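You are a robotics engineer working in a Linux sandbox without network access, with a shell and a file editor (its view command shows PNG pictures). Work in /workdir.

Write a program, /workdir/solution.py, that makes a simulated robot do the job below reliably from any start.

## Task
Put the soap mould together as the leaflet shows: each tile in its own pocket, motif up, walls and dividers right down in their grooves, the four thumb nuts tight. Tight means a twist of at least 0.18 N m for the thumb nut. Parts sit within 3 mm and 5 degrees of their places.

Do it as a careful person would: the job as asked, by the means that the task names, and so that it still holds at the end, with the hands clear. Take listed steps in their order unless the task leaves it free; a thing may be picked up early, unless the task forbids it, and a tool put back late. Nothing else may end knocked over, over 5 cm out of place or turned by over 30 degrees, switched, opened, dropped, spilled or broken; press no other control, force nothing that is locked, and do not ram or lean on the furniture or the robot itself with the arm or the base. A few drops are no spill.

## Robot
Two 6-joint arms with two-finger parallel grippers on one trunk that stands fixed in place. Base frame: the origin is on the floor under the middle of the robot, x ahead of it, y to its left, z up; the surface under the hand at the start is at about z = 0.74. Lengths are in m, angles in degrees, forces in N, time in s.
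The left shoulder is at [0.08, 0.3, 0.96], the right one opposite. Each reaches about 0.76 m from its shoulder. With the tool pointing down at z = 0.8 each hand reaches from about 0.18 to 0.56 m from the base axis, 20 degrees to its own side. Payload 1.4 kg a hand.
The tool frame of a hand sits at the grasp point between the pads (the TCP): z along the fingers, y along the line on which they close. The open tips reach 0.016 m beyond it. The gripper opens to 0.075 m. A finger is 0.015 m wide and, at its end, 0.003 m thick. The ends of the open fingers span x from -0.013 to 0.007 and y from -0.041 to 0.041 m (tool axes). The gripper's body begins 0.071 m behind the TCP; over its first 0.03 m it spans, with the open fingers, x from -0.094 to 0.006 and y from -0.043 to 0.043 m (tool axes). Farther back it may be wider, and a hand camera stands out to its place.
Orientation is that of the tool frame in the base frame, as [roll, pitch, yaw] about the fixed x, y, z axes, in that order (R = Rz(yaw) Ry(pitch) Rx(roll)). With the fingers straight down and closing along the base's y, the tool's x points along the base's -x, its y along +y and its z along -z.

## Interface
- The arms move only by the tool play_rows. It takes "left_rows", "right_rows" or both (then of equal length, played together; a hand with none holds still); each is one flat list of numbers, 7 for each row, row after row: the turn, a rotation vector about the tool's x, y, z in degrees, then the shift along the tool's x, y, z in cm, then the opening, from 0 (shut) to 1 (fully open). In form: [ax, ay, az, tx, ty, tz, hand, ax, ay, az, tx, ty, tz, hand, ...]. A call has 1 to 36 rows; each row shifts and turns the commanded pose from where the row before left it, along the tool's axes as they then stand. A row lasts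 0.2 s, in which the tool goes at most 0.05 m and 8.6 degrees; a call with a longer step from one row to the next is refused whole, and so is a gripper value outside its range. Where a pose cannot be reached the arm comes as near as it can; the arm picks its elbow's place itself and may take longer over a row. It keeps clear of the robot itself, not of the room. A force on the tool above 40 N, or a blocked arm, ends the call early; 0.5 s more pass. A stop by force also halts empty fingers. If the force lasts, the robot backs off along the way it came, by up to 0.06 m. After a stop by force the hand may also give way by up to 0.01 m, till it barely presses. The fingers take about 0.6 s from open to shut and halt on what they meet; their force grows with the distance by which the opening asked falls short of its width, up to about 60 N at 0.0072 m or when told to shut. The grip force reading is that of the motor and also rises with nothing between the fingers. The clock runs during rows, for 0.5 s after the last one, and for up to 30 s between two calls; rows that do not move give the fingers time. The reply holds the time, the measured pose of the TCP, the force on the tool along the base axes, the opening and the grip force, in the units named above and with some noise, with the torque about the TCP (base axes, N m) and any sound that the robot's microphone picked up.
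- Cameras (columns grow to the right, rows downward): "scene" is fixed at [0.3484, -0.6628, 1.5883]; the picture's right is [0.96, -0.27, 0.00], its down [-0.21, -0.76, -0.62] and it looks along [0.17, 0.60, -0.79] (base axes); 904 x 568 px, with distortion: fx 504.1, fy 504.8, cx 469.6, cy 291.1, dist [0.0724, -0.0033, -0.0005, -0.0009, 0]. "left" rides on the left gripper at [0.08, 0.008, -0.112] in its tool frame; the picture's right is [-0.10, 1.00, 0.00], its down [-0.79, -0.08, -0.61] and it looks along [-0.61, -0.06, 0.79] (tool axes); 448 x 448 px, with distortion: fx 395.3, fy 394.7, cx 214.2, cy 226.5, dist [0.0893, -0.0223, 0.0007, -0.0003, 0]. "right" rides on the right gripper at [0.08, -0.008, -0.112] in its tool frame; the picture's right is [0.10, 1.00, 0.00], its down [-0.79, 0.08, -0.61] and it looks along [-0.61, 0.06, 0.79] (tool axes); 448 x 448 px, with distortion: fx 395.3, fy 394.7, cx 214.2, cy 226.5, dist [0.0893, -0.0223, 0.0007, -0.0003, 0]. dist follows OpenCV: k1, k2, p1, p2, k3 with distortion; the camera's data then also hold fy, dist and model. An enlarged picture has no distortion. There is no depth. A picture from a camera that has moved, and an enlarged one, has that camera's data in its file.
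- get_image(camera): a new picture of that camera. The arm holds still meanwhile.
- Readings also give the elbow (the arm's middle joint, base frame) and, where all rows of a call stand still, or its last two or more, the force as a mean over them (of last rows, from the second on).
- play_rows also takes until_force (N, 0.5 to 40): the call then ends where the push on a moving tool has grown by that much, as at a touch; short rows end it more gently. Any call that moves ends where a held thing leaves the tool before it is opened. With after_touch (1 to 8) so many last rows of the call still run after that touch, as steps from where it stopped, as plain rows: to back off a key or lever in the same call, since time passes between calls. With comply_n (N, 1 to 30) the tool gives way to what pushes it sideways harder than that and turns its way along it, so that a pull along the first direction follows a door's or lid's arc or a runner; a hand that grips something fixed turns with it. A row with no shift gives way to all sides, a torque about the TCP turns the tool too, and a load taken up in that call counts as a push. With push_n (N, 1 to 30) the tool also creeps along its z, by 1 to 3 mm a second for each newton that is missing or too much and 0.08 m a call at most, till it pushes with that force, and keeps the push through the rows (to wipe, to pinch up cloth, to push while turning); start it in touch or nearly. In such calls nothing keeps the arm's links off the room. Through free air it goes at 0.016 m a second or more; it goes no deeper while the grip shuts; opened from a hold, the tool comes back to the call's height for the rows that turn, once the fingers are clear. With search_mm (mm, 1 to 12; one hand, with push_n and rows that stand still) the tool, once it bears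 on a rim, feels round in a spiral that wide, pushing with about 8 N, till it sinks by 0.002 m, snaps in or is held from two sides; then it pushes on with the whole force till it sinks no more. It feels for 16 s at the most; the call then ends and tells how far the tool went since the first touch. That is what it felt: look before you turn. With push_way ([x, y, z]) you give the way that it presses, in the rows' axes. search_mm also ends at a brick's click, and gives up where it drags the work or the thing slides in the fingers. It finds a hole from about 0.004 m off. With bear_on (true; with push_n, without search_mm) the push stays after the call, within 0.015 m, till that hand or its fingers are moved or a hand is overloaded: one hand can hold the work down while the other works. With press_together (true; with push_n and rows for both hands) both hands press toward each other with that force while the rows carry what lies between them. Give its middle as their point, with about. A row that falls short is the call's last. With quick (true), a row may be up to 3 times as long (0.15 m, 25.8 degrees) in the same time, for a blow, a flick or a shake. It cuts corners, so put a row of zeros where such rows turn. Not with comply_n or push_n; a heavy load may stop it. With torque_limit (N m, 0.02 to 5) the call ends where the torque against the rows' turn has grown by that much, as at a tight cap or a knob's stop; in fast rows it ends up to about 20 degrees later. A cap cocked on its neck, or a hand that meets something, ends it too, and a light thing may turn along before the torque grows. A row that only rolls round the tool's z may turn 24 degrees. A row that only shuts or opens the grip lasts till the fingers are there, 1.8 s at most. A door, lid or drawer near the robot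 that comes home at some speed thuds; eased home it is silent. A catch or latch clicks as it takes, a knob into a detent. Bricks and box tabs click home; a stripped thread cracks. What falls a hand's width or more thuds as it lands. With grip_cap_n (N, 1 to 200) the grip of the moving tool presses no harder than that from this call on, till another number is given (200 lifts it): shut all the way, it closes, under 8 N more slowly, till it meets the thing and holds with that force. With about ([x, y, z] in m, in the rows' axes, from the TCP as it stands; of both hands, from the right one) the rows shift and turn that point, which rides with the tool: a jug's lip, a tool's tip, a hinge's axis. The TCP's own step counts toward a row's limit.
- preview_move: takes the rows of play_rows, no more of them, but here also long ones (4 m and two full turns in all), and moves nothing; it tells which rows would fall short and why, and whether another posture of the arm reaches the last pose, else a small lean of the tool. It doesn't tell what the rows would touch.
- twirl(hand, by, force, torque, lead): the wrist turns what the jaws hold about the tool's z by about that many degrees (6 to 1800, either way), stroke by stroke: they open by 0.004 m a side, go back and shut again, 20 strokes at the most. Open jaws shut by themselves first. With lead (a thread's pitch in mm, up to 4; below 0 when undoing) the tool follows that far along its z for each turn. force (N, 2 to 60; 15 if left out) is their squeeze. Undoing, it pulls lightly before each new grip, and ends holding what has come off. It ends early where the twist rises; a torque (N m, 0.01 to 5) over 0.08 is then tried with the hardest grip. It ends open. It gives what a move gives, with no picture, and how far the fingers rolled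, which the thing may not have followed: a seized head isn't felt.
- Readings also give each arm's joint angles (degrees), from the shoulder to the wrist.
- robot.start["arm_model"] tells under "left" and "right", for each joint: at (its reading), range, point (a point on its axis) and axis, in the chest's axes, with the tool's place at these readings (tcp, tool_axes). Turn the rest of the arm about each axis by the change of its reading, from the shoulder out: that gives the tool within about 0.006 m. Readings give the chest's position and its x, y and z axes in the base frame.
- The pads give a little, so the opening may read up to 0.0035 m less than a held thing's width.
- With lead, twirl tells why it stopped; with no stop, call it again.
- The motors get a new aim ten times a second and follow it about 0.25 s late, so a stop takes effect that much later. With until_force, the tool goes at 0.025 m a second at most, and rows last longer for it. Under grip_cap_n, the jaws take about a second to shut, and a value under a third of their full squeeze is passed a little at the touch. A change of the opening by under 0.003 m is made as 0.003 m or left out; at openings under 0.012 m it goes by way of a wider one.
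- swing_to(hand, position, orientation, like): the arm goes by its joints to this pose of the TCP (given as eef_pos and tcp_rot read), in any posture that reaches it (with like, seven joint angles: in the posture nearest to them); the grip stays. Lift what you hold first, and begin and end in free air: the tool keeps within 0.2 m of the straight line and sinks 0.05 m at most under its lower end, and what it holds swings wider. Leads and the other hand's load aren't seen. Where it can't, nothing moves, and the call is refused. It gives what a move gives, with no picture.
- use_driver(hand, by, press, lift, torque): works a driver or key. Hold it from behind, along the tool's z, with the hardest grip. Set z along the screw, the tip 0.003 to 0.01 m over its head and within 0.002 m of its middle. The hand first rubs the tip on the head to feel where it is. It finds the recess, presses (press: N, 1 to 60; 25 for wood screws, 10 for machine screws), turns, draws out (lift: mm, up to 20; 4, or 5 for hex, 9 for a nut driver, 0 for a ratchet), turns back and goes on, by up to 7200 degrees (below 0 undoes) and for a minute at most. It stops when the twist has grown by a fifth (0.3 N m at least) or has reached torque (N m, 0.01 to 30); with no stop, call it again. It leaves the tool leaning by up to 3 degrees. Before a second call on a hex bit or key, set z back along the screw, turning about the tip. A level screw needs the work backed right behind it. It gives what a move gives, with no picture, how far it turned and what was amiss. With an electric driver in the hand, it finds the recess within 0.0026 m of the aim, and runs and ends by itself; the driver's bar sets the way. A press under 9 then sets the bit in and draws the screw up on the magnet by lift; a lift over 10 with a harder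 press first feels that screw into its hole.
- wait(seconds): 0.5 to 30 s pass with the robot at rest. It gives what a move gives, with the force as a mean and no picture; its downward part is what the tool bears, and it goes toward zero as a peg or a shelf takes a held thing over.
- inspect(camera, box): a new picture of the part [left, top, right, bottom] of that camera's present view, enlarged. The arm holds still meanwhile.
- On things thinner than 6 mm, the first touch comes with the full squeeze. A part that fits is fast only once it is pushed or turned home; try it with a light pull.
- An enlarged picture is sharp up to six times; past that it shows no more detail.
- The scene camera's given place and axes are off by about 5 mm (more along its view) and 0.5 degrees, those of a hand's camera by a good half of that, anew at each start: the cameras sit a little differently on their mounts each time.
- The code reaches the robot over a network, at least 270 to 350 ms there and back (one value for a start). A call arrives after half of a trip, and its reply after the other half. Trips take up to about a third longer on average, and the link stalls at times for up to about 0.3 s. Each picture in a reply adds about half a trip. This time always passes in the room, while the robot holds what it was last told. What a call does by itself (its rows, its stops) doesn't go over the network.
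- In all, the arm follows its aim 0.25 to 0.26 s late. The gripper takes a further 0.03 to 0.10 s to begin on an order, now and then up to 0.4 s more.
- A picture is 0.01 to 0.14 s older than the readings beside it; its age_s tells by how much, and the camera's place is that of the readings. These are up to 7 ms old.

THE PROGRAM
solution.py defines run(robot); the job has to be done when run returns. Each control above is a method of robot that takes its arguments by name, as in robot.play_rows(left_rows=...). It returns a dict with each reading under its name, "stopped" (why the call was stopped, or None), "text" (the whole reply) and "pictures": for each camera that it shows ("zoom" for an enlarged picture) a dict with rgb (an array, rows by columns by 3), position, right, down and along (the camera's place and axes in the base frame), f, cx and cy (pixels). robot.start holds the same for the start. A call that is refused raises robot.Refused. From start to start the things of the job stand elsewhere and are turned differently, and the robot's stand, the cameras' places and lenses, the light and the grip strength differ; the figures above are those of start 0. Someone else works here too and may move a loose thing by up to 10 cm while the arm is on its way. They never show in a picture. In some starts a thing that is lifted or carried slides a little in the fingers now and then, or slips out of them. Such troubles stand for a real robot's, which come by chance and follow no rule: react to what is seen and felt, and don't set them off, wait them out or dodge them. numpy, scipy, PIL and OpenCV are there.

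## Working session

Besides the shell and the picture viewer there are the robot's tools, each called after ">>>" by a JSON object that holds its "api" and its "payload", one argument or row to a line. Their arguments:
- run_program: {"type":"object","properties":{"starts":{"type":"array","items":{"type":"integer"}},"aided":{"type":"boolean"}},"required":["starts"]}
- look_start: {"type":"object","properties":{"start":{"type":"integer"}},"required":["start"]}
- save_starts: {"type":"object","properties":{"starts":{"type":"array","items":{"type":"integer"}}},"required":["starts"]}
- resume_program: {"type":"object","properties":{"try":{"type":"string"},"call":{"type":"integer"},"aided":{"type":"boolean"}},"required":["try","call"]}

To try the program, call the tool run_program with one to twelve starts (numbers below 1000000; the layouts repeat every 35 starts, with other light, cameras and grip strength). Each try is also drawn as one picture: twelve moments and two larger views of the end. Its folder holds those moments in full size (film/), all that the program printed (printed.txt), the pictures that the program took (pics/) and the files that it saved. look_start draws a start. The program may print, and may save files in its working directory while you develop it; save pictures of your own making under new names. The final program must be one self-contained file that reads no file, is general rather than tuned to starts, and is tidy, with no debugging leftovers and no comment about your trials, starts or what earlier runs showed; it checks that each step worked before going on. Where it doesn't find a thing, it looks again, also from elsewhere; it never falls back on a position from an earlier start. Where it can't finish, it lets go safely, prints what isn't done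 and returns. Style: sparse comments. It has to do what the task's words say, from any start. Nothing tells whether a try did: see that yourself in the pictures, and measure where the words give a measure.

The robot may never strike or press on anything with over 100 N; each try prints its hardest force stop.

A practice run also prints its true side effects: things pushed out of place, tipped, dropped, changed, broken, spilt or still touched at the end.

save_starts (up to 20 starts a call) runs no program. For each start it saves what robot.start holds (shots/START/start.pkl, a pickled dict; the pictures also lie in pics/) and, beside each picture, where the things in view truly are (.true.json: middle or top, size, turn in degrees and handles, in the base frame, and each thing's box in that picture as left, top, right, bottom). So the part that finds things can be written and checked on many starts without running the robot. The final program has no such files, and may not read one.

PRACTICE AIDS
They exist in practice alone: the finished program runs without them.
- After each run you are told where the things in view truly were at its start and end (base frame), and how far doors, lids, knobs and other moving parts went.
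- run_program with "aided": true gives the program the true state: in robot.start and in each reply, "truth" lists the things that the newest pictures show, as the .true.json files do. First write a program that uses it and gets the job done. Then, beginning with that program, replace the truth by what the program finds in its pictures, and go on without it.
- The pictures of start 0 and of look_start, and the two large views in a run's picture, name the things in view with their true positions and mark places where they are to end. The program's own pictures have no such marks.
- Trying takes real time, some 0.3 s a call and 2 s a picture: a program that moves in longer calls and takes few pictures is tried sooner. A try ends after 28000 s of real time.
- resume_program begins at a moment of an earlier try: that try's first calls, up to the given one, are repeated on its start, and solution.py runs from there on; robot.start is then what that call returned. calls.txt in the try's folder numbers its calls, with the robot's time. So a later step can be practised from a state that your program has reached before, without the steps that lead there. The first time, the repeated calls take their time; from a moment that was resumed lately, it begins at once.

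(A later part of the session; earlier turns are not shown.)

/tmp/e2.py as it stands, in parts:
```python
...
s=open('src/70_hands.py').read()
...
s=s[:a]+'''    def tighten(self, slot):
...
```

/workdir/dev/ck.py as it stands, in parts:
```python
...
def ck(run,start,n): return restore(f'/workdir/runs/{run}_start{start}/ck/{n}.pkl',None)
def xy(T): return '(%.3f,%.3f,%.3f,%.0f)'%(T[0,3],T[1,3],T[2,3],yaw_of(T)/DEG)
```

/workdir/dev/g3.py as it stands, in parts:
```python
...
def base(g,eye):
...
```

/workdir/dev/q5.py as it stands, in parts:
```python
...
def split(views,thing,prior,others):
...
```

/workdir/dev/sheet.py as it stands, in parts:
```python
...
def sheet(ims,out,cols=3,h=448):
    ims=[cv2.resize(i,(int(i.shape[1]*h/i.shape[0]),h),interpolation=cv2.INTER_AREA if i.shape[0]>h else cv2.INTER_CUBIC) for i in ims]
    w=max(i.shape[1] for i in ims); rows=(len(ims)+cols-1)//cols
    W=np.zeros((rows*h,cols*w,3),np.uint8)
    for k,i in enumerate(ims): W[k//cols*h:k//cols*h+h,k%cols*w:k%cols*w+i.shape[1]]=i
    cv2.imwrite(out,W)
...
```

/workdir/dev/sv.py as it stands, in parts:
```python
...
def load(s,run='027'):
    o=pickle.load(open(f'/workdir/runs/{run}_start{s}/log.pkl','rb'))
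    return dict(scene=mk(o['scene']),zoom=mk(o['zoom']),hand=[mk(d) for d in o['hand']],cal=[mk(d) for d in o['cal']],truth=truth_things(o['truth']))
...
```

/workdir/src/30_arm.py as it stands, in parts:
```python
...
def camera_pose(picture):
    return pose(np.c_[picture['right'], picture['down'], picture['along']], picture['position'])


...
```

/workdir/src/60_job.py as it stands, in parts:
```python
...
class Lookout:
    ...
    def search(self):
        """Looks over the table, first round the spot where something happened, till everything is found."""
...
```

```bash
cd /workdir && cat dev/debug.py dev/main.py dev/lg.sh dev/ck.py dev/mock.py | head -260
```

```text
# ======== development only
import pickle, time, os, traceback
np.set_printoptions(precision=2, suppress=True, linewidth=170)
DBG = dict(calls=0, fits=0, t0=time.time())
def say(*a): print(f"[{DBG['calls']} {time.time()-DBG['t0']:.0f}s]", *a, flush=True)
def tw(T): return to_twist(T)*[1e3,1e3,1e3,57.3,57.3,57.3]
class Tap:
    def __init__(s, robot): s._r=robot; s.start=robot.start; s.Refused=robot.Refused; s.truth={}
    def __getattr__(s, name):
        def call(**k):
            r=getattr(s._r,name)(**k); DBG['calls']+=1
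            if r.get('stopped'): say('STOPPED',name,r['stopped'])
            if name=='play_rows':
                L=[l for l in r['text'].split('\n') if l.strip() and not l.startswith(('left_','right_','chest','truth','t:'))]
                key=''.join(c for c in ' '.join(L) if not c.isdigit() and c not in '.-')
                DBG.setdefault('texts',{}); DBG['texts'][key]=DBG['texts'].get(key,0)+1
                if DBG['texts'][key]<=2 or any(w in key for w in('short','sound','thud','clear')): say('TEXT',L)
            if 'truth' in r: DBG['truth']=r['truth']
            return r
        return call
def overlay(view,edges):
    im=view.rgb[...,::-1].copy()
    for e in edges:
        if e.view is not view: continue
        for u,c,o in zip(e.uv,e.clear,e.offset):
            x,y=np.round(u).astype(int)
            if x>=0 and y>=0: im[y:y+2,x:x+2]=(255,0,255) if c>.2 and abs(o)<1 else (255,255,0)
    return im
_refine=Fit.refine
def refine(self,*a,**k):
    _refine(self,*a,**k)
    import sys
    who=sys._getframe(1).f_code.co_name
    if who in DBG.get('quiet',()): return self
    DBG['fits']+=1; os.makedirs('fits',exist_ok=True)
    cv2.imwrite(f"fits/{DBG['calls']:04d}_{who}.jpg",np.hstack([cv2.resize(overlay(v,self.edges),None,fx=448/v.rgb.shape[0],fy=448/v.rgb.shape[0]) for v in self.views]))
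    moved={n:tw(inverse(self.start[n])@n.T) for n in self.priors}
    main=[t for t in self.things if t in self.priors and (t.parent is None or not isinstance(t.parent,Thing))][:3]
    say(' fit',who,'%.2f/%d'%self.support(),'|'.join(f"{t.name} %.2f/%d {moved[t].round(1)}"%self.support(t) for t in main),*[moved[n].round(1) for n in moved if not isinstance(n,Thing)])
    return self
Fit.refine=refine
_play=Rig.play
def play(self,paths,**o):
    r=_play(self,paths,**o)
    if 'torque_limit' in o or o.get('grip_cap_n')==12:
        for arm in paths: say('  twist',*o.values(),self.reply[arm.name+'_moment'],'w %.1f'%(arm.opening*1e3),self.reply[arm.name+'_finger_force'])
    if 'push_n' in o or DBG.get('verbose'):
        for arm,p in paths.items(): say('  play',arm.name,len(p),'pos',arm.tool.T[:3,3]*1e3,'off',(arm.read[:3,3]-p[-1][:3,3])*1e3,(rotvec(arm.read[:3,:3]@p[-1][:3,:3].T)/DEG).round(1),'F',self.reply[arm.name+'_ft_force'],'w %.1f'%(arm.opening*1e3))
    return r
Rig.play=play
def truth_things(truth):
    out=[]
    for t in truth:
        n=t['name']; kind={'mould base':'base','clamp bar':'bar','thumb nut':'nut'}.get(n,'tile' if 'tile' in n else n)
        out.append(Thing(kind,flat(*t['centre'][:2],t['foot_top_z'][0],(t['yaw']+90*(kind=='tile'))*DEG),n.split()[0] if kind=='tile' else kind))
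    return out
def checkpoint(job):
    r=job.rig.robot; job.rig.robot=None; rep=job.rig.reply; job.rig.reply=None
    os.makedirs('ck',exist_ok=True); open(f"ck/{DBG['calls']}.pkl",'wb').write(dumps(job)); job.rig.robot=r; job.rig.reply=rep
import io
class _P(pickle.Pickler):
    def persistent_id(s,o):
        if isinstance(o,type) and o.__name__ in globals() and globals()[o.__name__] is o: return ('c',o.__name__)
        if isinstance(o,Shape): return ('s',[k for k,v in SHAPES.items() if v is o][0])
    def reducer_override(s,o):
        if not isinstance(o,type) and type(o).__name__ in globals() and globals()[type(o).__name__] is type(o) and hasattr(o,'__dict__'):
            import copyreg; return copyreg._reconstructor,(type(o),object,None),o.__dict__
        return NotImplemented
class _U(pickle.Unpickler):
    def persistent_load(s,p): return globals()[p[1]] if p[0]=='c' else SHAPES[p[1]]
def dumps(o): b=io.BytesIO(); _P(b).dump(o); return b.getvalue()
def restore(path,robot):
    job=_U(open(path,'rb')).load(); job.rig.robot=robot; DBG['calls']=int(os.path.basename(path)[:-4])
    if robot is not None and 'left_eef_pos' in robot.start: job.rig.update(robot.start)
    return job

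def resume(robot):
    import glob
    t=robot.start['t'] if 't' in robot.start else float(robot.start['text'].split('t: ')[1].split()[0])
    if t==0: return None
    best=[]
    for f in glob.glob('/workdir/runs/*/ck/*.pkl'):
        n=int(os.path.basename(f)[:-4]); c=os.path.dirname(f)+'/../calls.txt'
        if not os.path.exists(c): continue
        for l in open(c):
            w=l.split()
            if w and w[0]==str(n) and abs(float(w[1])-t)<0.06: best.append(f)
    f=sorted(best)[-1]; job=restore(f,robot); say('resumed',f); return job
# ======== dev main
import resource, sys, builtins
DBG['quiet']=('examine','find_mount')
def xy(T): return '(%.3f,%.3f,%.3f,%.0f)'%(T[0,3],T[1,3],T[2,3],yaw_of(T)/DEG)
def show(a):
    if isinstance(a,Arm): return a.name
    if isinstance(a,Thing): return a.name+xy(a.world)
    if isinstance(a,Slot): return 'slot '+a.name
    if isinstance(a,Plan): return f'{a.arm.name} {show(a.part)} cost {a.cost:.1f} lean {a.lean/DEG:.0f} tilt {np.arccos(-a.grasp[2,2])/DEG:.0f} at {a.grasp[0,3]*1e3:.0f} open {a.opening*1e3:.0f}'
    if isinstance(a,np.ndarray) and a.shape==(4,4): return xy(a)
    return ''
def logged(name):
    f=getattr(Job,name)
    def g(self,*a,**k):
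        say('>',name,*map(show,a))
        try: return f(self,*a,**k)
        except Trouble as e:
            if not hasattr(e,'told'): e.told=1; say('!! in',name,e)
            raise
    setattr(Job,name,g)
for _n in 'spot_base calibrate search pick put_down hand_over place tighten slide drag_base arrange recover lose return_rack bring'.split(): logged(_n)
_misfit=Job.misfit
def misfit(self,part,where):
    m=_misfit(self,part,where); s='misfit %s'%tw(inverse(self.base.world@where)@part.world).round(1)
    if s!=DBG.get('last') and m[0]<0.03: say('  ',s,'xy %.1f z %.1f..%.1f'%tuple(np.array(m)*1e3))
    DBG['last']=s; return m
Job.misfit=misfit
_search=Job.search
def search(self,*a,**k):
    before=set(self.things); _search(self,*a,**k); say('  found',*[show(t) for t in self.things if t not in before],'LOST',[t.name for t in self.lost()])
Job.search=search
_advance=Job.advance
class Stop(BaseException): pass
def advance(self):
    checkpoint(self)
    if DBG.get('until') and DBG['until'](self) or time.time()-DBG['t0']>DBG.get('limit',1e9): raise Stop
    return _advance(self)
Job.advance=advance
def run(robot):
    robot=Tap(robot); job=resume(robot) or Job(robot)
    try: job.work()
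    except Stop: say('stop')
    except Exception: traceback.print_exc(file=sys.stdout)
    say('END',sum(s.done for s in job.slots),'done; MB',resource.getrusage(0).ru_maxrss//1024,'cpu %.0f'%time.process_time())
    print(' '*2100+'.')
#!/bin/bash
# lg.sh run start from to [grep -v pattern]
awk -v a=$3 -v b=$4 '{n=substr($1,2)+0} /^\[/&&n>=a&&n<=b' /workdir/runs/$1_start$2/printed.txt | grep -v "${5:-zzzz}" | sed 's/  */ /g; s/\[ /[/g; s/-0\. /0 /g; s/0\. /0 /g' | cut -c1-${W:-170}
from core import *
exec(open('/workdir/dev/debug.py').read().replace('Fit.refine=refine','').replace('Rig.play=play',''))
def ck(run,start,n): return restore(f'/workdir/runs/{run}_start{start}/ck/{n}.pkl',None)
def xy(T): return '(%.3f,%.3f,%.3f,%.0f)'%(T[0,3],T[1,3],T[2,3],yaw_of(T)/DEG)
from core import *
import os
from layouts import things as tt
class R:
    class Refused(Exception): pass
    def __init__(s,n): s.start=pickle.load(open(f'/workdir/shots/{n}/start.pkl','rb'))
def xy(T): return '(%.2f,%.2f,%.0f)'%(T[0,3],T[1,3],yaw_of(T)/DEG)
class Mock(Job):
    def setup(s,n):
        T=truth_things(tt(n)); s.log=[]
        for t in [s.base,s.rack]+s.parts:
            u=[u for u in T if u.name==t.name]
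            if u and t.kind!='nut':
                T.remove(u[0]); t.T=u[0].T if t.parent is None else inverse(s.rack.T)@u[0].T; s.things.append(t)
        rng=np.random.default_rng(n); x0=min(footprint(t).real.min() for t in s.things)
        for t in s.lost():
            for k in range(999):
                c=complex(rng.uniform(max(x0,.23),x0+.1+k*3e-4),rng.uniform(-.1-k*1e-3,.15) if t.kind=='nut' else rng.uniform(-.5,-.1))
                if gaps(t.shape.size,np.array([c]),0,s.things).min()>.018: break
            t.T=flat(c.real,c.imag,TABLE,0); s.things.append(t)
        s.outline,s.rack_home=border(s.things),s.rack.T
    def pick(s,w):
        w.part.handled+=1; w.arm.tool.T=w.pick(); w.part.attach(w.arm.tool); w.part.T=inverse(w.grasp); w.arm.held,w.arm.width,w.arm.tries=w.part,w.width-.001,0; s.c=w.cost
    def put_down(s,arm,goal):
        p=arm.held; arm.held=None; p.parent=None; p.T=goal; s.log.append(f'PUT {p.name}{xy(goal)}:{s.c:.0f}')
    def place(s,arm,slot,where):
        p=arm.held; arm.held=None; p.parent=s.base; p.T=where.copy(); slot.part=p; s.log.append(f'{p.name[0]}{arm.name[0].upper()}{s.c:.0f}')
    def hand_over(s,g,t,W): s.pick(t); s.log.append('HANDOVER '+t.part.name)
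    def tighten(s,slot):
        arm,tilt,a,b,_=strokes(s.rig.arms,slot.part); slot.tight=True; s.log[-1]+='/%.0f'%((a-b)/DEG)
    def slide(s,arm,thing,touch,move,hook):
        s.log.append(f'SLIDE {thing.name}{int(hook)}{(((move@thing.T)-thing.T)[:2,3]*100).round().astype(int).tolist()}r{yaw_of(move)/DEG:.0f}t%.0f'%(np.arccos(-touch[2,2])/DEG)); thing.T=move@thing.T
    def drag_base(s,target):
        studs=[np.r_[sl.poses[0][:2,3],.062] for sl in s.steps[-1]]
        for share in (1,.6,.3):
            goal=between(s.base.world,target,share)
            if base_drag(s.rig.arms,s.base,goal,studs,s.around(s.base,*s.riders(s.base))): break
        else: raise Trouble('no drag '+xy(s.base.T)+xy(target))
        s.log.append(f'BASE{xy(s.base.T)}>{xy(goal)}'+('' if share==1 else str(share))); s.base.T=goal
    def search(s): pass
if __name__=='__main__':
  for n in list(map(int,sys.argv[1:])) or range(35):
    n%=35
    j=Mock(R(n)); j.setup(n); t0=time.time(); ok='OK'
    bad=0
    for i in range(120):
        try:
            if not j.advance(): break
        except Trouble as e:
            bad+=1; j.log.append('!'+str(e)[:40])
            if bad>5: ok='FAIL'; pickle.dump([(t.kind,t.name,t.world) for t in j.things],open(f'/tmp/fail{n}.pkl','wb')); break
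    else: ok='LOOP'
    print(n,ok,'%.0fs'%(time.time()-t0),' '.join(j.log)[-int(os.environ.get('W',420)):],'rack %.0f'%(gap(j.rack.T,j.rack_home)[0]*1e3),flush=True)
```

```bash
cd /workdir && for s in 76 78; do echo == $s; grep -n "!!\|> lose\|found\|> put_down\|> pick\|> drag" runs/040_start$s/printed.txt | cut -d: -f2- | head -14 | cut -c1-200; done; ls runs/040_start76 runs/040_start76/film | head -40
```

```text
== 76
[66 152s]   found rack(0.547,0.112,0.740,-98) long divider(0.508,0.117,0.746,-98) cross divider(0.547,0.112,0.746,-98) cross divider(0.587,0.106,0.746,-98) teal(0.373,-0.338,0.740,-5) pink(0.391,-0.42
[66 154s] > pick left long wall(0.293,0.058,0.740,94) cost 0.8 lean 0 tilt 5 at -16 open 36
[76 169s] > put_down left (0.269,0.113,0.740,-105)
[83 189s] > pick left end wall(0.338,0.086,0.740,94) cost 0.0 lean 0 tilt 5 at 1 open 30
[92 200s] > put_down left (0.341,0.154,0.740,82)
[99 210s] > pick right nut(0.298,-0.188,0.740,-0) cost 0.0 lean 0 tilt 5 at -0 open 42
[107 219s] > put_down right (0.534,-0.348,0.740,-20)
[113 228s] > pick right nut(0.288,-0.114,0.740,0) cost 0.0 lean 0 tilt 5 at -0 open 42
[122 239s] > put_down right (0.455,-0.560,0.740,-84)
[128 252s] > pick right nut(0.211,-0.042,0.740,0) cost 1.1 lean 0 tilt 15 at 3 open 35
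[138 263s] > put_down right (0.329,-0.461,0.740,-38)
[144 273s] > pick right nut(0.229,-0.103,0.740,0) cost 0.0 lean 0 tilt 5 at -0 open 42
[155 285s] > put_down right (0.286,-0.308,0.740,-141)
[156 290s] !! in put_down the nut slipped out of the fingers
== 78
[93 229s]   found rack(0.535,0.229,0.740,-81) long divider(0.496,0.223,0.746,-81) cross divider(0.535,0.229,0.746,-81) cross divider(0.575,0.236,0.746,-81) pink(0.359,-0.436,0.740,-53) teal(0.503,-0.3
[93 230s] > pick right nut(0.276,-0.089,0.740,-0) cost 0.0 lean 0 tilt 5 at -0 open 42
[103 244s] > put_down right (0.353,-0.251,0.740,-97)
[110 255s] > pick right nut(0.231,-0.091,0.740,-0) cost 1.0 lean 0 tilt 15 at 2 open 42
[122 267s] > put_down right (0.404,-0.258,0.740,-35)
[123 270s] !! in put_down the nut slipped out of the fingers
[123 270s] > lose nut(0.257,-0.097,0.976,-6)
[136 293s] > lose purple(0.281,-0.300,0.740,172)
[146 319s] > lose blue(0.262,-0.379,0.740,167)
[146 319s] > lose yellow(0.247,-0.478,0.740,43)
[174 393s] > lose yellow(0.260,-0.481,0.765,42)
[174 410s]   found nut(0.904,-0.219,0.740,-0) LOST []
[174 412s] > pick right yellow(0.249,-0.479,0.740,43) cost 1.9 lean 0 tilt 5 at 2 open 68
[198 452s] > pick right pink(0.360,-0.437,0.740,-53) cost 1.6 lean 0 tilt 5 at -1 open 68
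runs/040_start76:
calls.txt
ck
film
film.png
fits
pics
printed.txt
solution.py

runs/040_start76/film:
00_0s.png
01_109s.png
02_257s.png
03_416s.png
04_804s.png
05_1221s.png
06_1670s.png
07_2286s.png
08_3143s.png
09_3671s.png
10_4295s.png
11_4931s.png
```

```bash
cd /workdir && cat dev/fs.sh; cat dev/sheet.py; W=200 bash dev/lg.sh 040 78 110 126 "fit" | head -20; sed -n 120,127p runs/040_start78/calls.txt | cut -c1-200; W=200 bash dev/lg.sh 040 76 150 200 "fit" | head -20; ls runs/040_start78/pics | wc -l
```

```text
#!/bin/bash
# fs.sh cols h run start n1 n2 ... : sheet of fit pictures
c=$1; h=$2; d=/workdir/runs/$3_start$4/fits; shift 4
python /workdir/dev/sheet.py $c $h $(for n in "$@"; do ls $d/$(printf %04d $n)_*; done)
import sys,cv2,numpy as np
def sheet(ims,out,cols=3,h=448):
    ims=[cv2.resize(i,(int(i.shape[1]*h/i.shape[0]),h),interpolation=cv2.INTER_AREA if i.shape[0]>h else cv2.INTER_CUBIC) for i in ims]
    w=max(i.shape[1] for i in ims); rows=(len(ims)+cols-1)//cols
    W=np.zeros((rows*h,cols*w,3),np.uint8)
    for k,i in enumerate(ims): W[k//cols*h:k//cols*h+h,k%cols*w:k%cols*w+i.shape[1]]=i
    cv2.imwrite(out,W)
if __name__=='__main__':
    cols,h=int(sys.argv[1]),int(sys.argv[2])
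    ims=[]
    for f in sys.argv[3:]:
        i=cv2.imread(f); cv2.putText(i,f.split('/')[-1][:-4],(4,14),0,.45,(0,255,255)); ims.append(i)
    sheet(ims,'/workdir/pics/s.png',cols,h)
[110 255s] > pick right nut(0.231,-0.091,0.740,-0) cost 1.0 lean 0 tilt 15 at 2 open 42
[122 267s] > put_down right (0.404,-0.258,0.740,-35)
[123 270s] STOPPED play_rows stopped in row 7 (right hand): the held thing left the tool; the commanded pose is now the measured one
[123 270s] TEXT ["right joints allow a turn about the tool's z of: [130.0, -110.0]", 'heard: thud', 'stopped in row 7 (right hand): the held thing left the tool; the commanded pose is now the measured
[123 270s] !! in put_down the nut slipped out of the fingers
[123 270s] > recover
[123 270s] > lose nut(0.257,-0.097,0.976,-6)
[123 270s] > search
120 310.7 s play_rows
121 312.4 s play_rows
122 313.9 s play_rows
123 317.1 s play_rows
124 319.9 s play_rows
125 320.3 s get_image
126 322.1 s play_rows
127 322.4 s get_image
[155 285s] > put_down right (0.286,-0.308,0.740,-141)
[156 290s] STOPPED play_rows stopped in row 15 (right hand): the held thing left the tool; the commanded pose is now the measured one
[156 290s] TEXT ["right joints allow a turn about the tool's z of: [110.0, -140.0]", 'heard: thud', 'stopped in row 15 (right hand): the held thing left the tool; the commanded pose is now the measure
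[156 290s] !! in put_down the nut slipped out of the fingers
[156 290s] > recover
[156 290s] > lose nut(0.273,-0.209,0.936,-73)
[156 290s] > search
[157 294s] TEXT ["right joints allow a turn about the tool's z of: [10.0, -230.0]", 'heard: thud']
1174
```

View /workdir/runs/040_start78/film/03_534s.png

```text
The path /workdir/runs/040_start78/film/03_534s.png does not exist. Please provide a valid path.
```

```bash
cd /workdir && ls runs/040_start78/film; ls runs/040_start78/pics | sed -n 60,90p | tr '\n' ' '; python dev/sheet.py 2 568 runs/040_start78/film/00_*.png runs/040_start78/film/01_*.png runs/040_start78/film/02_*.png runs/040_start78/film/11_*.png
```

```text
00_0s.png
01_60s.png
02_188s.png
03_304s.png
04_587s.png
05_906s.png
06_1246s.png
07_1541s.png
08_2117s.png
09_2631s.png
10_3415s.png
11_3763s.png
076_left.png 080_right.json 080_right.png 084_left.json 084_left.png 086_left.json 086_left.png 090_right.json 090_right.png 092_right.json 092_right.png 095_right.json 095_right.png 098_left.json 098_left.png 1000_right.json 1000_right.png 1005_right.json 1005_right.png 1008_right.json 1008_right.png 1012_right.json 1012_right.png 1016_right.json 1016_right.png 101_left.json 101_left.png 1020_right.json 1020_right.png 1025_right.json 1025_right.png 
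```

View /workdir/pics/s.png

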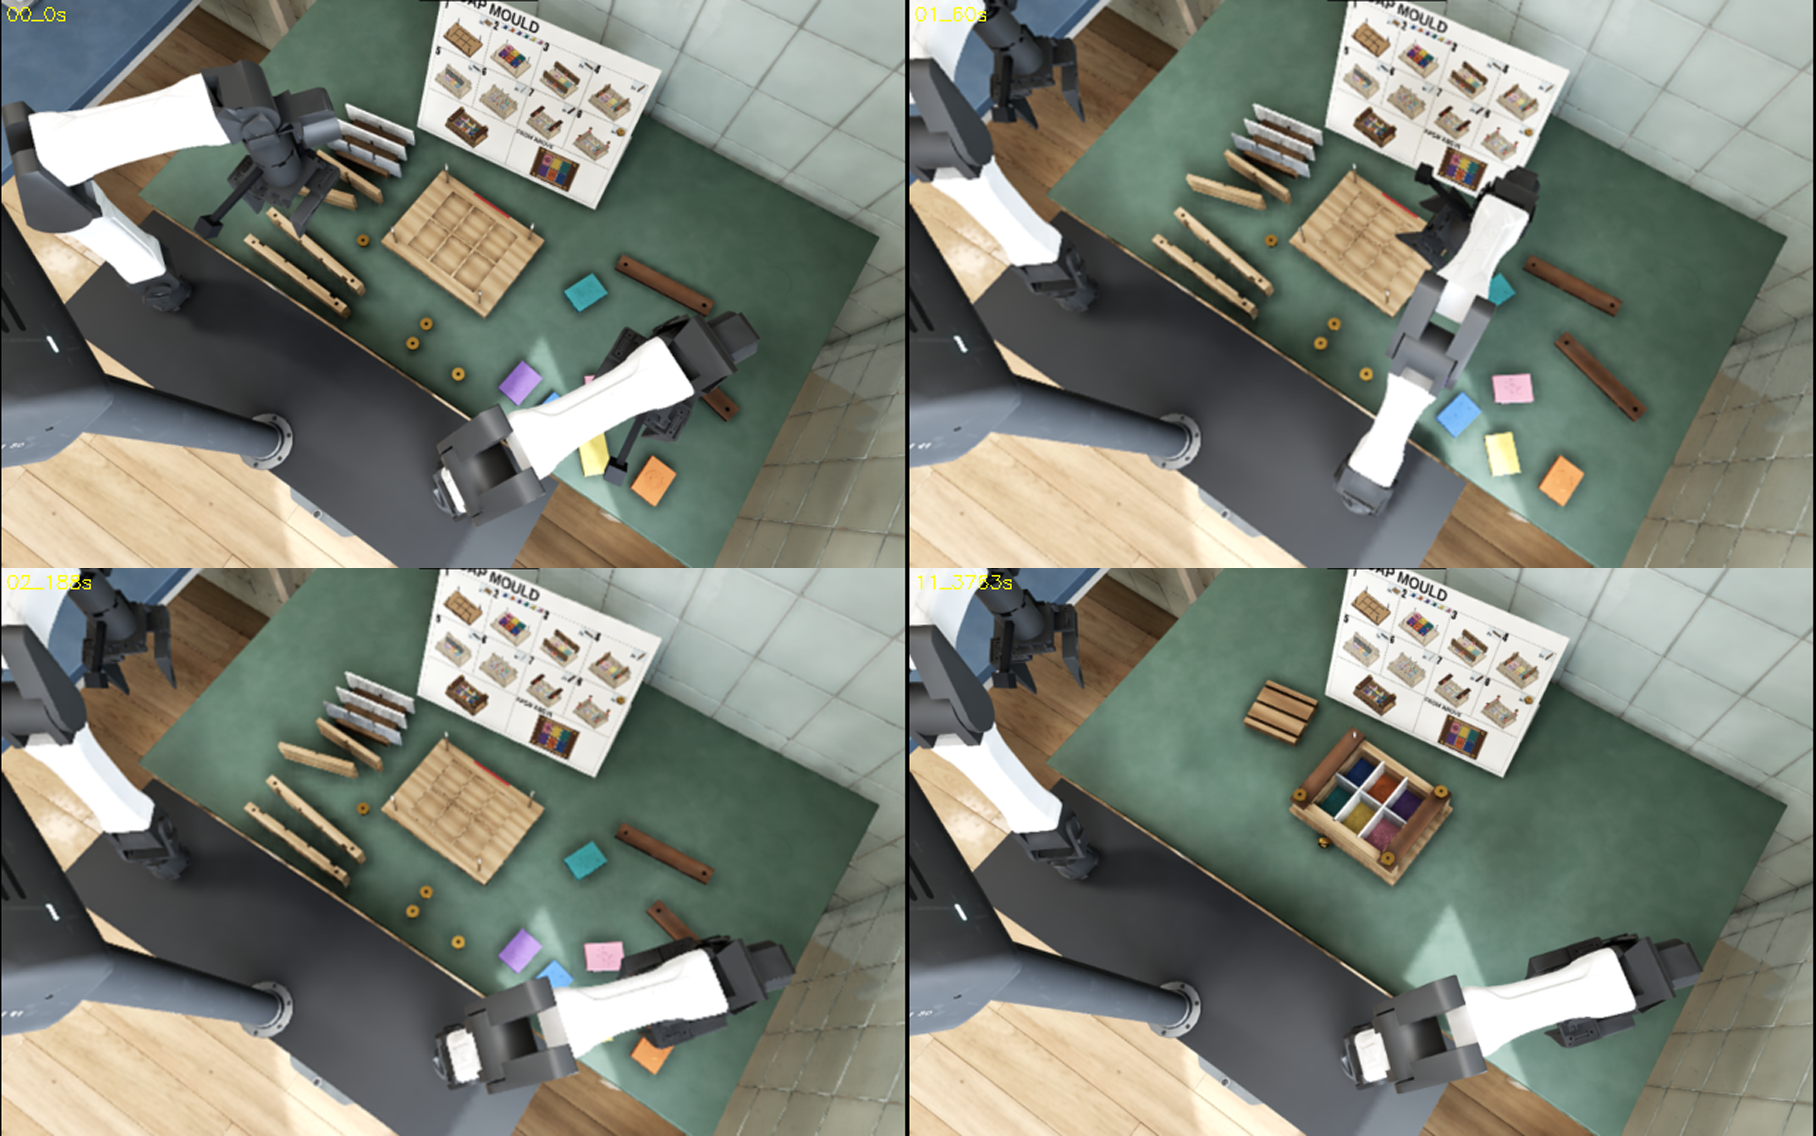

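```bash
cd /workdir && cat > dev/near.py <<'E'
# near.py run start x y z from to [n] : crops of the hand pictures around a point
import sys,glob,json,cv2,numpy as np,os
sys.path.insert(0,'/workdir/dev'); from sheet import sheet
run,start=sys.argv[1:3]; p=np.array(list(map(float,sys.argv[3:6]))); a,b=map(int,sys.argv[6:8]); n=int(sys.argv[8]) if len(sys.argv)>8 else 8
R=float(os.environ.get('R',0.05)); out=[]
for f in glob.glob(f'/workdir/runs/{run}_start{start}/pics/*.json'):
    k=int(os.path.basename(f).split('_')[0])
    if not a<=k<=b: continue
    j=json.load(open(f)); d=p-np.array(j['position']); z=d@j['along']
    if z<0.05: continue
    u,v=j['cx']+j['f']*(d@j['right'])/z,j['cy']+j['f']*(d@j['down'])/z
    if 40<u<408 and 40<v<300: out.append((z,k,f,u,v,j['f']*R/z))
ims=[]
for z,k,f,u,v,r in sorted(out)[:n]:
    i=cv2.getRectSubPix(cv2.imread(f[:-5]+'.png'),(int(2*r),int(2*r)),(u,v)); i=cv2.resize(i,(300,300),interpolation=cv2.INTER_CUBIC); cv2.putText(i,os.path.basename(f)[:-5],(4,14),0,.45,(0,255,255)); ims.append(i)
sheet(ims,'/workdir/pics/s.png',4,300)
E
python - <<'E'
import sys; sys.path.insert(0,'dev')
from ck import *
import glob
n=max(int(os.path.basename(f)[:-4]) for f in glob.glob('runs/040_start78/ck/*.pkl'))
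j=ck('040',78,n); print(n,xy(j.base.world), j.outline.round(2))
E
head -c 400 runs/040_start78/pics/1000_right.json; python dev/near.py 040 78 0.35 0.03 0.75 1000 1400 8
```

```text
1502 (0.458,-0.053,0.740,87) [0.63-0.53j 0.6 +0.18j 0.6 +0.19j 0.58+0.29j 0.58+0.3j  0.56+0.31j 0.36+0.33j 0.21+0.29j 0.21+0.25j 0.21+0.22j 0.2 +0.15j 0.2 +0.05j 0.2 -0.48j 0.23-0.61j 0.47-0.66j]
{"position": [0.6051, -0.2246, 0.9425], "right": [-0.7174, -0.6961, -0.0275], "down": [-0.4933, 0.4798, 0.7255], "along": [-0.4918, 0.5341, -0.6876], "f": 395.3, "cx": 214.2, "cy": 226.5, "fy": 394.7, "dist": [0.0893, -0.0223, 0.0007, -0.0003, 0], "model": "radial", "age_s": 0.036}
```

View /workdir/pics/s.png

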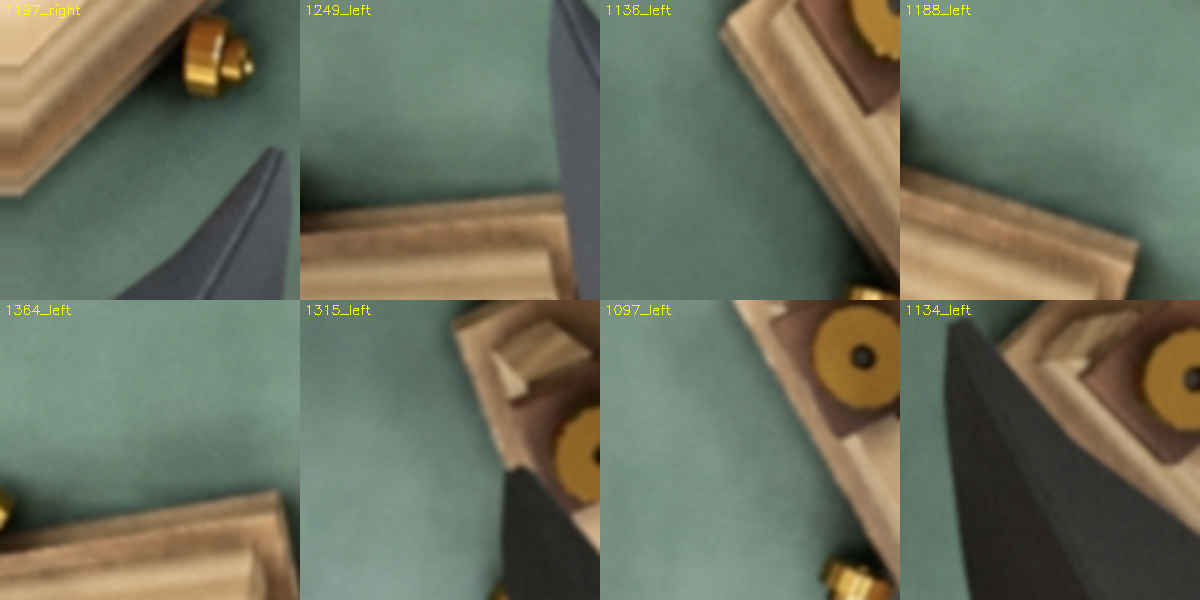

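```bash
cd /workdir && for s in 70 73 76 78 83 84 90 91 96 99; do echo "== $s: $(grep -c '> pick' runs/040_start$s/printed.txt) picks, $(grep -c '> put_down' runs/040_start$s/printed.txt) put_downs, $(grep -c '!! in' runs/040_start$s/printed.txt) troubles"; grep -A12 "!! in .*\(slipped\|left the tool\)" runs/040_start$s/printed.txt | grep "!!.*\(slipped\|left the tool\)\|> lose\|found" | cut -c1-150 | head -12; done; grep -l "hand_over" runs/*/printed.txt
```

```text
== 70: 20 picks, 0 put_downs, 5 troubles
== 73: 27 picks, 8 put_downs, 16 troubles
[156 282s] !! in drag_base stopped in row 22 (right hand): the held thing left the tool; the commanded pose is now the measured one
[166 296s] > lose base(0.430,-0.068,0.740,-92)
[166 297s]   found LOST []
[416 673s] !! in place the long wall slipped out of the fingers
[416 673s] > lose long wall(0.451,0.235,0.851,99)
[422 681s]   found long wall(0.417,0.274,0.740,100) LOST []
[2377 6042s] !! in hand_over the cross divider slipped out of the fingers
[2377 6042s] > lose cross divider(0.448,0.148,0.875,68)
[2383 6050s]   found cross divider(0.429,0.166,0.743,74) LOST []
== 76: 26 picks, 7 put_downs, 2 troubles
[156 290s] !! in put_down the nut slipped out of the fingers
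[156 290s] > lose nut(0.273,-0.209,0.936,-73)
[209 415s]   found LOST ['nut']
== 78: 26 picks, 7 put_downs, 4 troubles
[123 270s] !! in put_down the nut slipped out of the fingers
[123 270s] > lose nut(0.257,-0.097,0.976,-6)
[136 293s] > lose purple(0.281,-0.300,0.740,172)
[146 319s] > lose blue(0.262,-0.379,0.740,167)
[146 319s] > lose yellow(0.247,-0.478,0.740,43)
[174 393s] > lose yellow(0.260,-0.481,0.765,42)
[174 410s]   found nut(0.904,-0.219,0.740,-0) LOST []
[338 646s] !! in put_down the orange slipped out of the fingers
[338 646s] > lose orange(0.306,-0.557,0.872,-178)
[344 652s]   found orange(0.278,-0.597,0.740,180) LOST []
[642 1148s] !! in pick the bar slipped out of the fingers
[642 1148s] > lose bar(0.475,-0.558,0.766,-104)
== 83: 26 picks, 9 put_downs, 5 troubles
== 84: 19 picks, 2 put_downs, 6 troubles
[186 334s] !! in place the teal slipped out of the fingers
[186 334s] > lose teal(0.448,-0.021,0.800,15)
[194 349s]   found teal(0.431,-0.095,0.740,-179) LOST []
[204 363s] !! in place the blue slipped out of the fingers
[204 363s] > lose blue(0.291,-0.242,0.778,177)
[212 379s]   found blue(0.294,-0.245,0.740,-3) LOST []
[271 458s] !! in place the purple slipped out of the fingers
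[271 458s] > lose purple(0.271,-0.162,0.769,-174)
[281 481s]   found purple(0.271,-0.161,0.740,-173) LOST []
== 90: 14 picks, 23 put_downs, 22 troubles
== 91: 25 picks, 29 put_downs, 38 troubles
== 96: 25 picks, 2 put_downs, 12 troubles
== 99: 17 picks, 4 put_downs, 3 troubles
runs/031_start14/printed.txt
runs/031_start30/printed.txt
runs/040_start73/printed.txt
```

```bash
cd /workdir && cat > dev/stat.py <<'E'
import sys,glob,re,collections
S=collections.defaultdict(list)
for f in sorted(glob.glob(f'/workdir/runs/{sys.argv[1]}_start*/printed.txt')):
    cur=None
    for l in open(f):
        m=re.match(r'\[(\d+) \d+s\] (.*)',l)
        if not m: continue
        t=m[2]
        if t.startswith('> ') and cur:
            S[cur[0]].append(f'{cur[1]}{cur[2]}'); cur=None
        if t.startswith('> place'):
            k=re.search(r'slot ([a-z ]+)',t)[1].strip(); cur=['tile' if k in 'pink yellow teal purple orange blue' else k,0,'']
        if cur and 'fit watch' in t: cur[1]+=1
        if cur and t.startswith('!!'): cur[2]='!'+('s' if 'slip' in t else 'r' if 'reach' in t else 'w' if 'where' in t else 'h' if 'home' in t else 'x' if 'sit right' in t else '?')
for k,v in S.items(): print(k,len(v),' '.join(sorted(v,key=lambda s:('!' in s,int(s.split('!')[0])))))
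E
mv dev/stat.py dev/st.py; python dev/st.py 040
```

```text
tile 66 4 4 4 4 4 4 4 4 4 4 4 4 4 4 4 4 5 5 5 5 5 5 5 5 5 5 5 5 5 5 5 5 5 5 5 5 5 5 5 5 5 5 6 6 6 6 6 6 6 6 6 7 7 7 7 7 7 8 9 11 0!s 0!s 0!s 5!r 5!r 11!r
long wall 21 5 5 6 6 6 6 6 6 6 6 6 6 6 7 7 7 8 8 9 10 0!s
end wall 23 5 5 5 5 5 5 6 6 6 6 6 6 6 6 6 7 7 7 2!w 2!w 14!h 18!w 22!h
long divider 9 5 5 6 6 6 6 7 7 8
cross divider 19 5 5 5 5 6 6 6 6 6 7 7 7 8 2!w 2!w 2!w 9!h 9!h 10!h
bar 8 5 6 6 6 7 7 7 8
nut 14 4 4 4 4 5 5 5 5 5 5 5 5 5 6
```

```bash
cd /workdir && grep "!! in place the cross" runs/040_start*/printed.txt | cut -c1-140; W=190 bash dev/lg.sh 040 91 600 700 "TEXT" | grep -n "place" | head
```

```text
runs/040_start73/printed.txt:[2237 5609s] !! in place the cross divider does not go home
runs/040_start73/printed.txt:[2270 5748s] !! in place the cross divider does not go home
runs/040_start73/printed.txt:[2301 5884s] !! in place the cross divider does not go home
runs/040_start91/printed.txt:[606 1033s] !! in place the cross divider is not where it should be
runs/040_start91/printed.txt:[612 1046s] !! in place the cross divider is not where it should be
runs/040_start91/printed.txt:[618 1058s] !! in place the cross divider is not where it should be
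1:[602 1020s] > place left slot cross divider (0.029,0.000,0.020,90)
4:[606 1033s] !! in place the cross divider is not where it should be
6:[608 1039s] > place left slot cross divider (0.029,0.000,0.020,90)
9:[612 1046s] !! in place the cross divider is not where it should be
11:[614 1051s] > place left slot cross divider (0.029,0.000,0.020,90)
14:[618 1058s] !! in place the cross divider is not where it should be
```

```bash
cd /workdir && W=190 bash dev/lg.sh 040 91 575 606 "TEXT" | head -24; W=150 bash dev/lg.sh 040 73 2195 2237 "TEXT\|fit watch" | head -24; bash dev/fs.sh 3 330 040 91 $(ls runs/040_start91/fits | awk -F_ '$1>=586 && $1<=606 {print $1+0}' | tail -6)
```

```text
[577 983s] fit watch 0.78/1595 cross divider 0.82/253 [0.2 0 -0.2 0.1 -0.1 0 ]|base 0.77/88 [0.3 0.3 0 0 0 0 ] [0.4 0.2 0.6 -0.1 0.2 0 ] [-0.1 -0.3 -0.1 0 -0.1 0.1]
[577 983s] misfit [-2. -0.8 53.4 -0.1 0.2 0.2] xy 2.1 z 53.2..53.6
[580 988s] fit watch 0.78/1637 cross divider 0.77/252 [0 0 0 0 0 0.]|base 0.74/84 [-0.1 0.2 0 0 0 0 ] [0.6 -0.1 1.2 0 0.2 0 ] [-0.2 -0.2 0.1 0 0 0 ]
[580 988s] misfit [1.7 0.7 54.2 0.3 0.1 0 ] xy 1.7 z 54.0..54.4
[583 993s] fit watch 0.78/1586 cross divider 0.77/248 [-0.2 0 -0.1 0 -0.1 0 ]|base 0.78/88 [0 -0.9 0 0 0 0.1] [-1. -0.3 -1.9 0.1 -0.2 0 ] [0.3 0.3 0.4 0 0 0 ]
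[583 993s] misfit [-0.4 0.3 48.2 -0.1 -0.2 0.1] xy 0.4 z 48.0..48.5
[586 1002s] fit watch 0.76/1451 cross divider 0.81/160 [2.8 -0.3 0 -0.3 0.5 -0.1]|base 0.48/86 [-0.1 0.2 0 0 0 -0.1] [-0.2 -0.1 -1.1 0 0 0 ] [0.1 0.1 0.1 0 0 0 ]
[586 1002s] misfit [2.9 -0.5 0.5 -0.7 0.4 0.1] xy 2.9 z -0.1..1.1
[590 1009s] fit watch 0.79/1544 base 0.60/90 [0.4 -0.2 0 0 0 0 ] [0 0.7 1.4 0 0.1 0 ] [0.4 -0.2 -0.4 0 -0.1 0 ]
[590 1009s] misfit [-0.2 -0.6 3. 0.1 0.3 -0.1] xy 0.7 z 2.6..3.4
[590 1009s] > pick left cross divider(0.543,0.310,0.746,-95) cost 1.0 lean 4 tilt 10 at 16 open 24
[593 1014s] fit sight 0.74/429 base 0.87/44 [-1.5 0.8 0 0 0 0.4]|rack 0.82/176 [0.2 -0.6 0 0 0 -0.1]|nut 0.00/0 [0 0 0 0 0 0.] [-0.5 -0.1 -0.7 0.2 -0.1 0 ]
[595 1015s] fit sight 0.67/387 base 0.78/45 [0 -0.9 0 0 0 0.1]|rack 0.81/167 [-0.1 -0.4 0 0 0 0 ]|nut 0.00/0 [0 0 0 0 0 0.] [-0.4 0.4 -1.9 -0.1 0.1 0 ]
[597 1017s] fit sight 0.67/364 base 0.89/45 [0.1 0.7 0 0 0 -0.1]|rack 0.83/166 [0.3 0.4 0 0 0 0 ]|nut 0.00/0 [0 0 0 0 0 0.] [0.3 -0.4 0.6 0 -0.2 0 ]
[602 1020s] > place left slot cross divider (0.029,0.000,0.020,90)
[606 1033s] fit watch 0.73/1570 cross divider 0.34/265 [8.8 0.4 -1.8 -0.1 -1.1 0 ]|base 0.76/89 [1.2 -0.1 0 0 0 -0.1] [-0.3 -1.2 -1.1 0 0.1 0.1] [-1. -0.2 1.1 -0.1 0.1 -0.2]
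[606 1033s] fit watch 0.66/1664 cross divider 0.15/264 [37.4 0.2 -53.2 -0.1 6.1 0 ]|base 0.75/97 [1.1 -0.2 0 0 0 -0.1] [-0.2 -1.3 -1.1 -0.1 0.2 0.1] [-1. -0.4 0.7 -0.2 0.1 0 ]
[606 1033s] !! in place the cross divider is not where it should be
[606 1033s] > recover
[2198 5474s] misfit [2.1 0.8 1.7 0.2 -1.4 0.2] xy 2.2 z -0.4..3.8
[2198 5474s] > return_rack
[2198 5474s] > pick left cross divider(0.491,0.179,0.740,-91) cost 1.3 lean 0 tilt 20 at -23 open 23
[2201 5481s] fit sight 0.76/393 nut 0.00/0 [0 0 0 0 0 -0.]|base 0.81/43 [-2.5 2.6 0 0 0 -0.8]|cross divider 0.89/153 [4.5 -1.3 0 0 0 -0.1] [0.9 -0.5 2
[2203 5482s] fit sight 0.81/395 nut 0.00/0 [0 0 0 0 0 -0.]|base 0.83/45 [-0.9 0.2 0 0 0 0 ]|cross divider 0.86/149 [-1. -0.2 0 0 0 -0.1] [0.7 0.3 0.6 
[2209 5488s] > place left slot cross divider (0.029,0.000,0.020,90)
[2216 5506s] misfit [0.4 0.7 55.8 0.5 -0.3 0.4] xy 1.3 z 55.4..56.2
[2219 5511s] misfit [-0.1 0.2 46.2 0.1 0.2 0 ] xy 0.3 z 46.0..46.5
[2222 5525s] misfit [0.1 -0.7 10.3 -0.2 -0.4 -0.1] xy 0.9 z 9.8..10.8
[2223 5541s] play left 16 pos [421.05 -88.72 815.44] off [0.06 -0.65 0.31] [-0.2 -0.3 -0.1] F [-1.5, 0.6, 8.3] w 4.3
[2225 5544s] misfit [0.2 -0.7 10.2 -0.2 -0.4 -0.1] xy 0.9 z 9.7..10.7
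[2226 5557s] play left 16 pos [421.09 -88.92 815.32] off [0.08 -0.77 0.2 ] [-0.1 -0.1 0.1] F [-3.0, 1.2, 8.2] w 4.3
[2228 5560s] misfit [0.1 -0.8 10.1 -0.1 -0.2 -0.1] xy 0.9 z 9.8..10.3
[2229 5574s] play left 16 pos [421.27 -88.83 814.88] off [0.22 -0.59 -0.14] [0 0 0.] F [-4.7, 2.7, 7.4] w 4.3
[2231 5577s] misfit [0.2 -0.9 9.9 0 0 0 ] xy 0.9 z 9.9..10.0
[2232 5590s] play left 16 pos [420.97 -88.89 814.92] off [-0.12 -0.76 0 ] [-0.4 -0.2 -0.1] F [-3.8, -0.1, 8.9] w 4.3
[2234 5593s] misfit [0 -1.1 9.9 -0.3 -0.2 0 ] xy 1.1 z 9.5..10.2
[2235 5606s] play left 16 pos [421.2 -88.78 814.87] off [-0.04 -0.63 0.03] [-0.3 0 0 ] F [-0.4, -2.9, 8.3] w 4.3
[2237 5609s] misfit [0.5 -1.1 9.7 -0.3 -0.3 0 ] xy 1.1 z 9.3..10.1
[2237 5609s] !! in place the cross divider does not go home
[2237 5609s] > recover
```

View /workdir/pics/s.png

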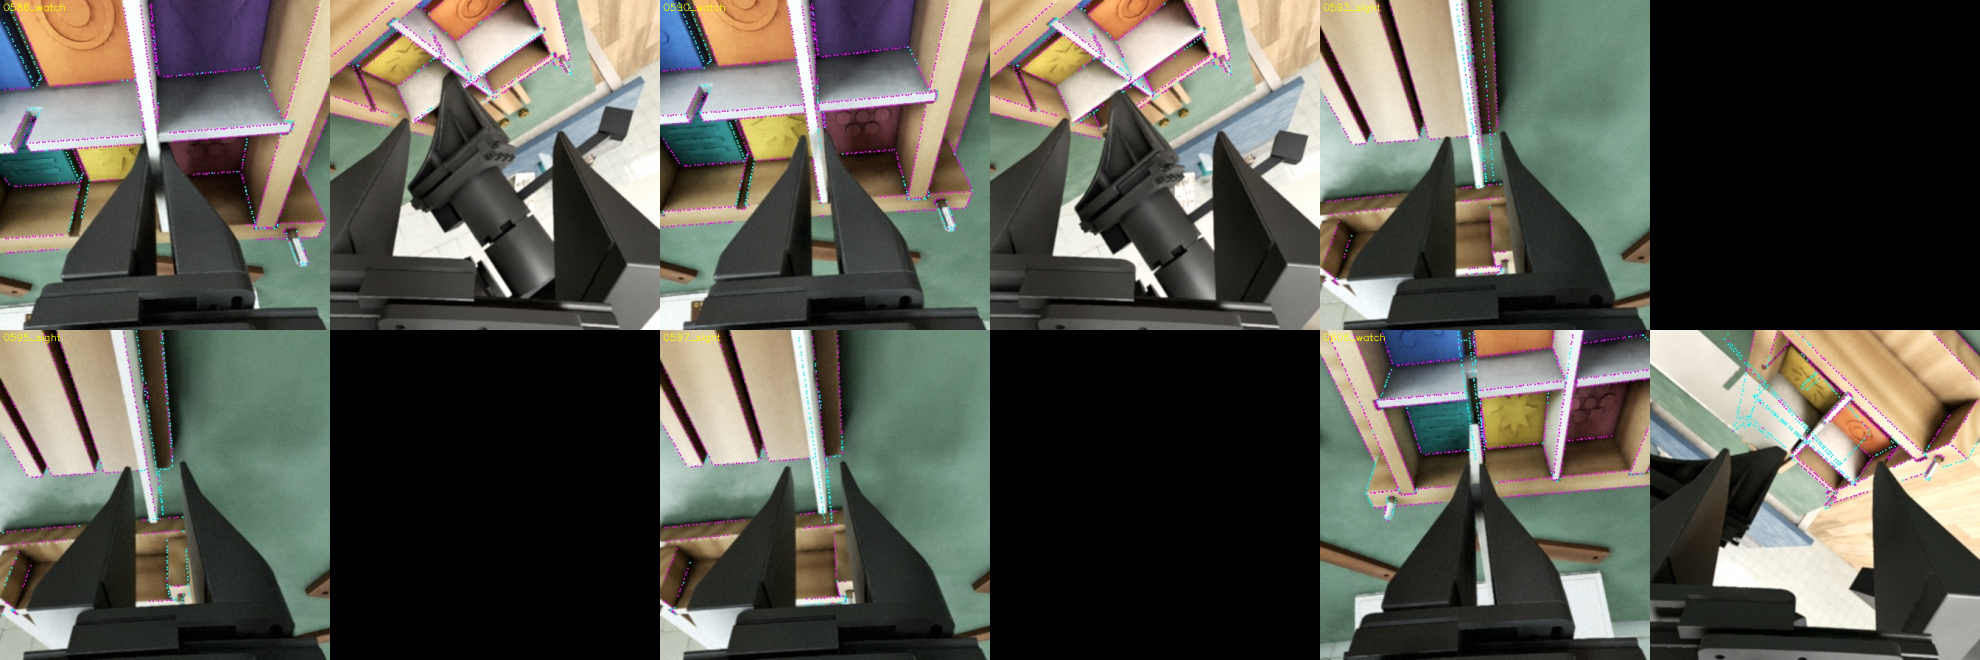

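```bash
cd /workdir && python dev/sheet.py 4 448 runs/040_start73/pics/{2224,2225,2236,2237}_*.png; grep -n "tile\b.*z\|divider" /tmp/x 2>/dev/null | head -1; W=150 bash dev/lg.sh 040 73 2237 2310 "TEXT\|fit watch\|play left" | head -30
```

```text
[2237 5609s] misfit [0.5 -1.1 9.7 -0.3 -0.3 0 ] xy 1.1 z 9.3..10.1
[2237 5609s] !! in place the cross divider does not go home
[2237 5609s] > recover
[2239 5629s] > place left slot cross divider (-0.029,0.000,0.020,90)
[2246 5641s] misfit [0.2 -3.6 60.1 0.3 -0.3 0.1] xy 3.7 z 59.7..60.5
[2249 5645s] misfit [-0.8 -0.3 57. 0 0.1 0.1] xy 0.8 z 56.8..57.1
[2252 5650s] misfit [0.2 -0.5 45. -0.1 -0.2 -0.2] xy 0.7 z 44.7..45.3
[2253 5658s] STOPPED play_rows stopped in row 10 (left hand): the force on the tool changed by as much as was asked; the commanded pose now lies on th
[2255 5661s] misfit [1.7 -0.3 17.1 -0.1 -0.3 -0.3] xy 1.7 z 16.7..17.4
[2258 5678s] misfit [1.8 -0.3 16.9 -0.1 -0.2 -0.2] xy 1.8 z 16.6..17.2
[2261 5694s] misfit [1.4 -0.4 17. -0.2 0 -0.1] xy 1.4 z 16.9..17.0
[2264 5710s] misfit [1.5 -0.5 16.9 -0.3 -0.4 0 ] xy 1.5 z 16.4..17.5
[2267 5728s] misfit [1.5 -0.4 16.8 0.1 -0.3 0.3] xy 1.5 z 16.5..17.2
[2270 5748s] misfit [-0.6 0.1 10.5 0 0 0 ] xy 0.6 z 10.5..10.6
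[2270 5748s] !! in place the cross divider does not go home
[2270 5748s] > recover
[2273 5768s] > place left slot cross divider (-0.029,0.000,0.020,90)
[2280 5780s] misfit [1.5 -0.4 58.1 0.4 -0.6 0 ] xy 1.5 z 57.3..59.0
[2283 5785s] misfit [-0.5 0.2 45.2 -0.3 0 0 ] xy 0.5 z 45.1..45.3
[2284 5794s] STOPPED play_rows stopped in row 10 (left hand): the force on the tool changed by as much as was asked; the commanded pose now lies on th
[2286 5797s] misfit [0 0.9 15.4 -0.3 0.3 -0.1] xy 1.0 z 15.0..15.8
[2289 5816s] misfit [1.2 0.4 10.2 0.1 -0.1 -0.2] xy 1.2 z 10.0..10.3
[2292 5833s] misfit [0.8 0.4 9.9 0.2 -0.2 0 ] xy 0.8 z 9.6..10.2
[2295 5848s] misfit [0.8 0 10 0.2 -0.3 0.1] xy 0.9 z 9.5..10.4
[2298 5867s] misfit [1. -0.2 9.9 0.2 -0.2 0.2] xy 1.0 z 9.7..10.2
[2301 5884s] misfit [1.1 -0.4 9.9 -0.2 -0.4 0.2] xy 1.1 z 9.4..10.5
[2301 5884s] !! in place the cross divider does not go home
[2301 5884s] > recover
[2304 5908s] > put_down left (0.413,0.189,0.740,-11)
[2307 5916s] STOPPED play_rows stopped in row 5 (left hand): the force on the tool passed its limit at 42 N (the readings are from after the stop); th[ WARN:0@0.006] global loadsave.cpp:275 findDecoder imread_('runs/040_start73/pics/2224_*.png'): can't open/read file: check file path/integrity
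[ WARN:0@0.006] global loadsave.cpp:275 findDecoder imread_('runs/040_start73/pics/2225_*.png'): can't open/read file: check file path/integrity
[ WARN:0@0.014] global loadsave.cpp:275 findDecoder imread_('runs/040_start73/pics/2237_*.png'): can't open/read file: check file path/integrity
Traceback (most recent call last):
  File "/workdir/dev/sheet.py", line 13, in <module>
    sheet(ims,'/workdir/pics/s.png',cols,h)
    ~~~~~^^^^^^^^^^^^^^^^^^^^^^^^^^^^^^^^^^
  File "/workdir/dev/sheet.py", line 3, in sheet
    ims=[cv2.resize(i,(int(i.shape[1]*h/i.shape[0]),h),interpolation=cv2.INTER_AREA if i.shape[0]>h else cv2.INTER_CUBIC) for i in ims]
                           ^^^^^^^
AttributeError: 'NoneType' object has no attribute 'shape'
```

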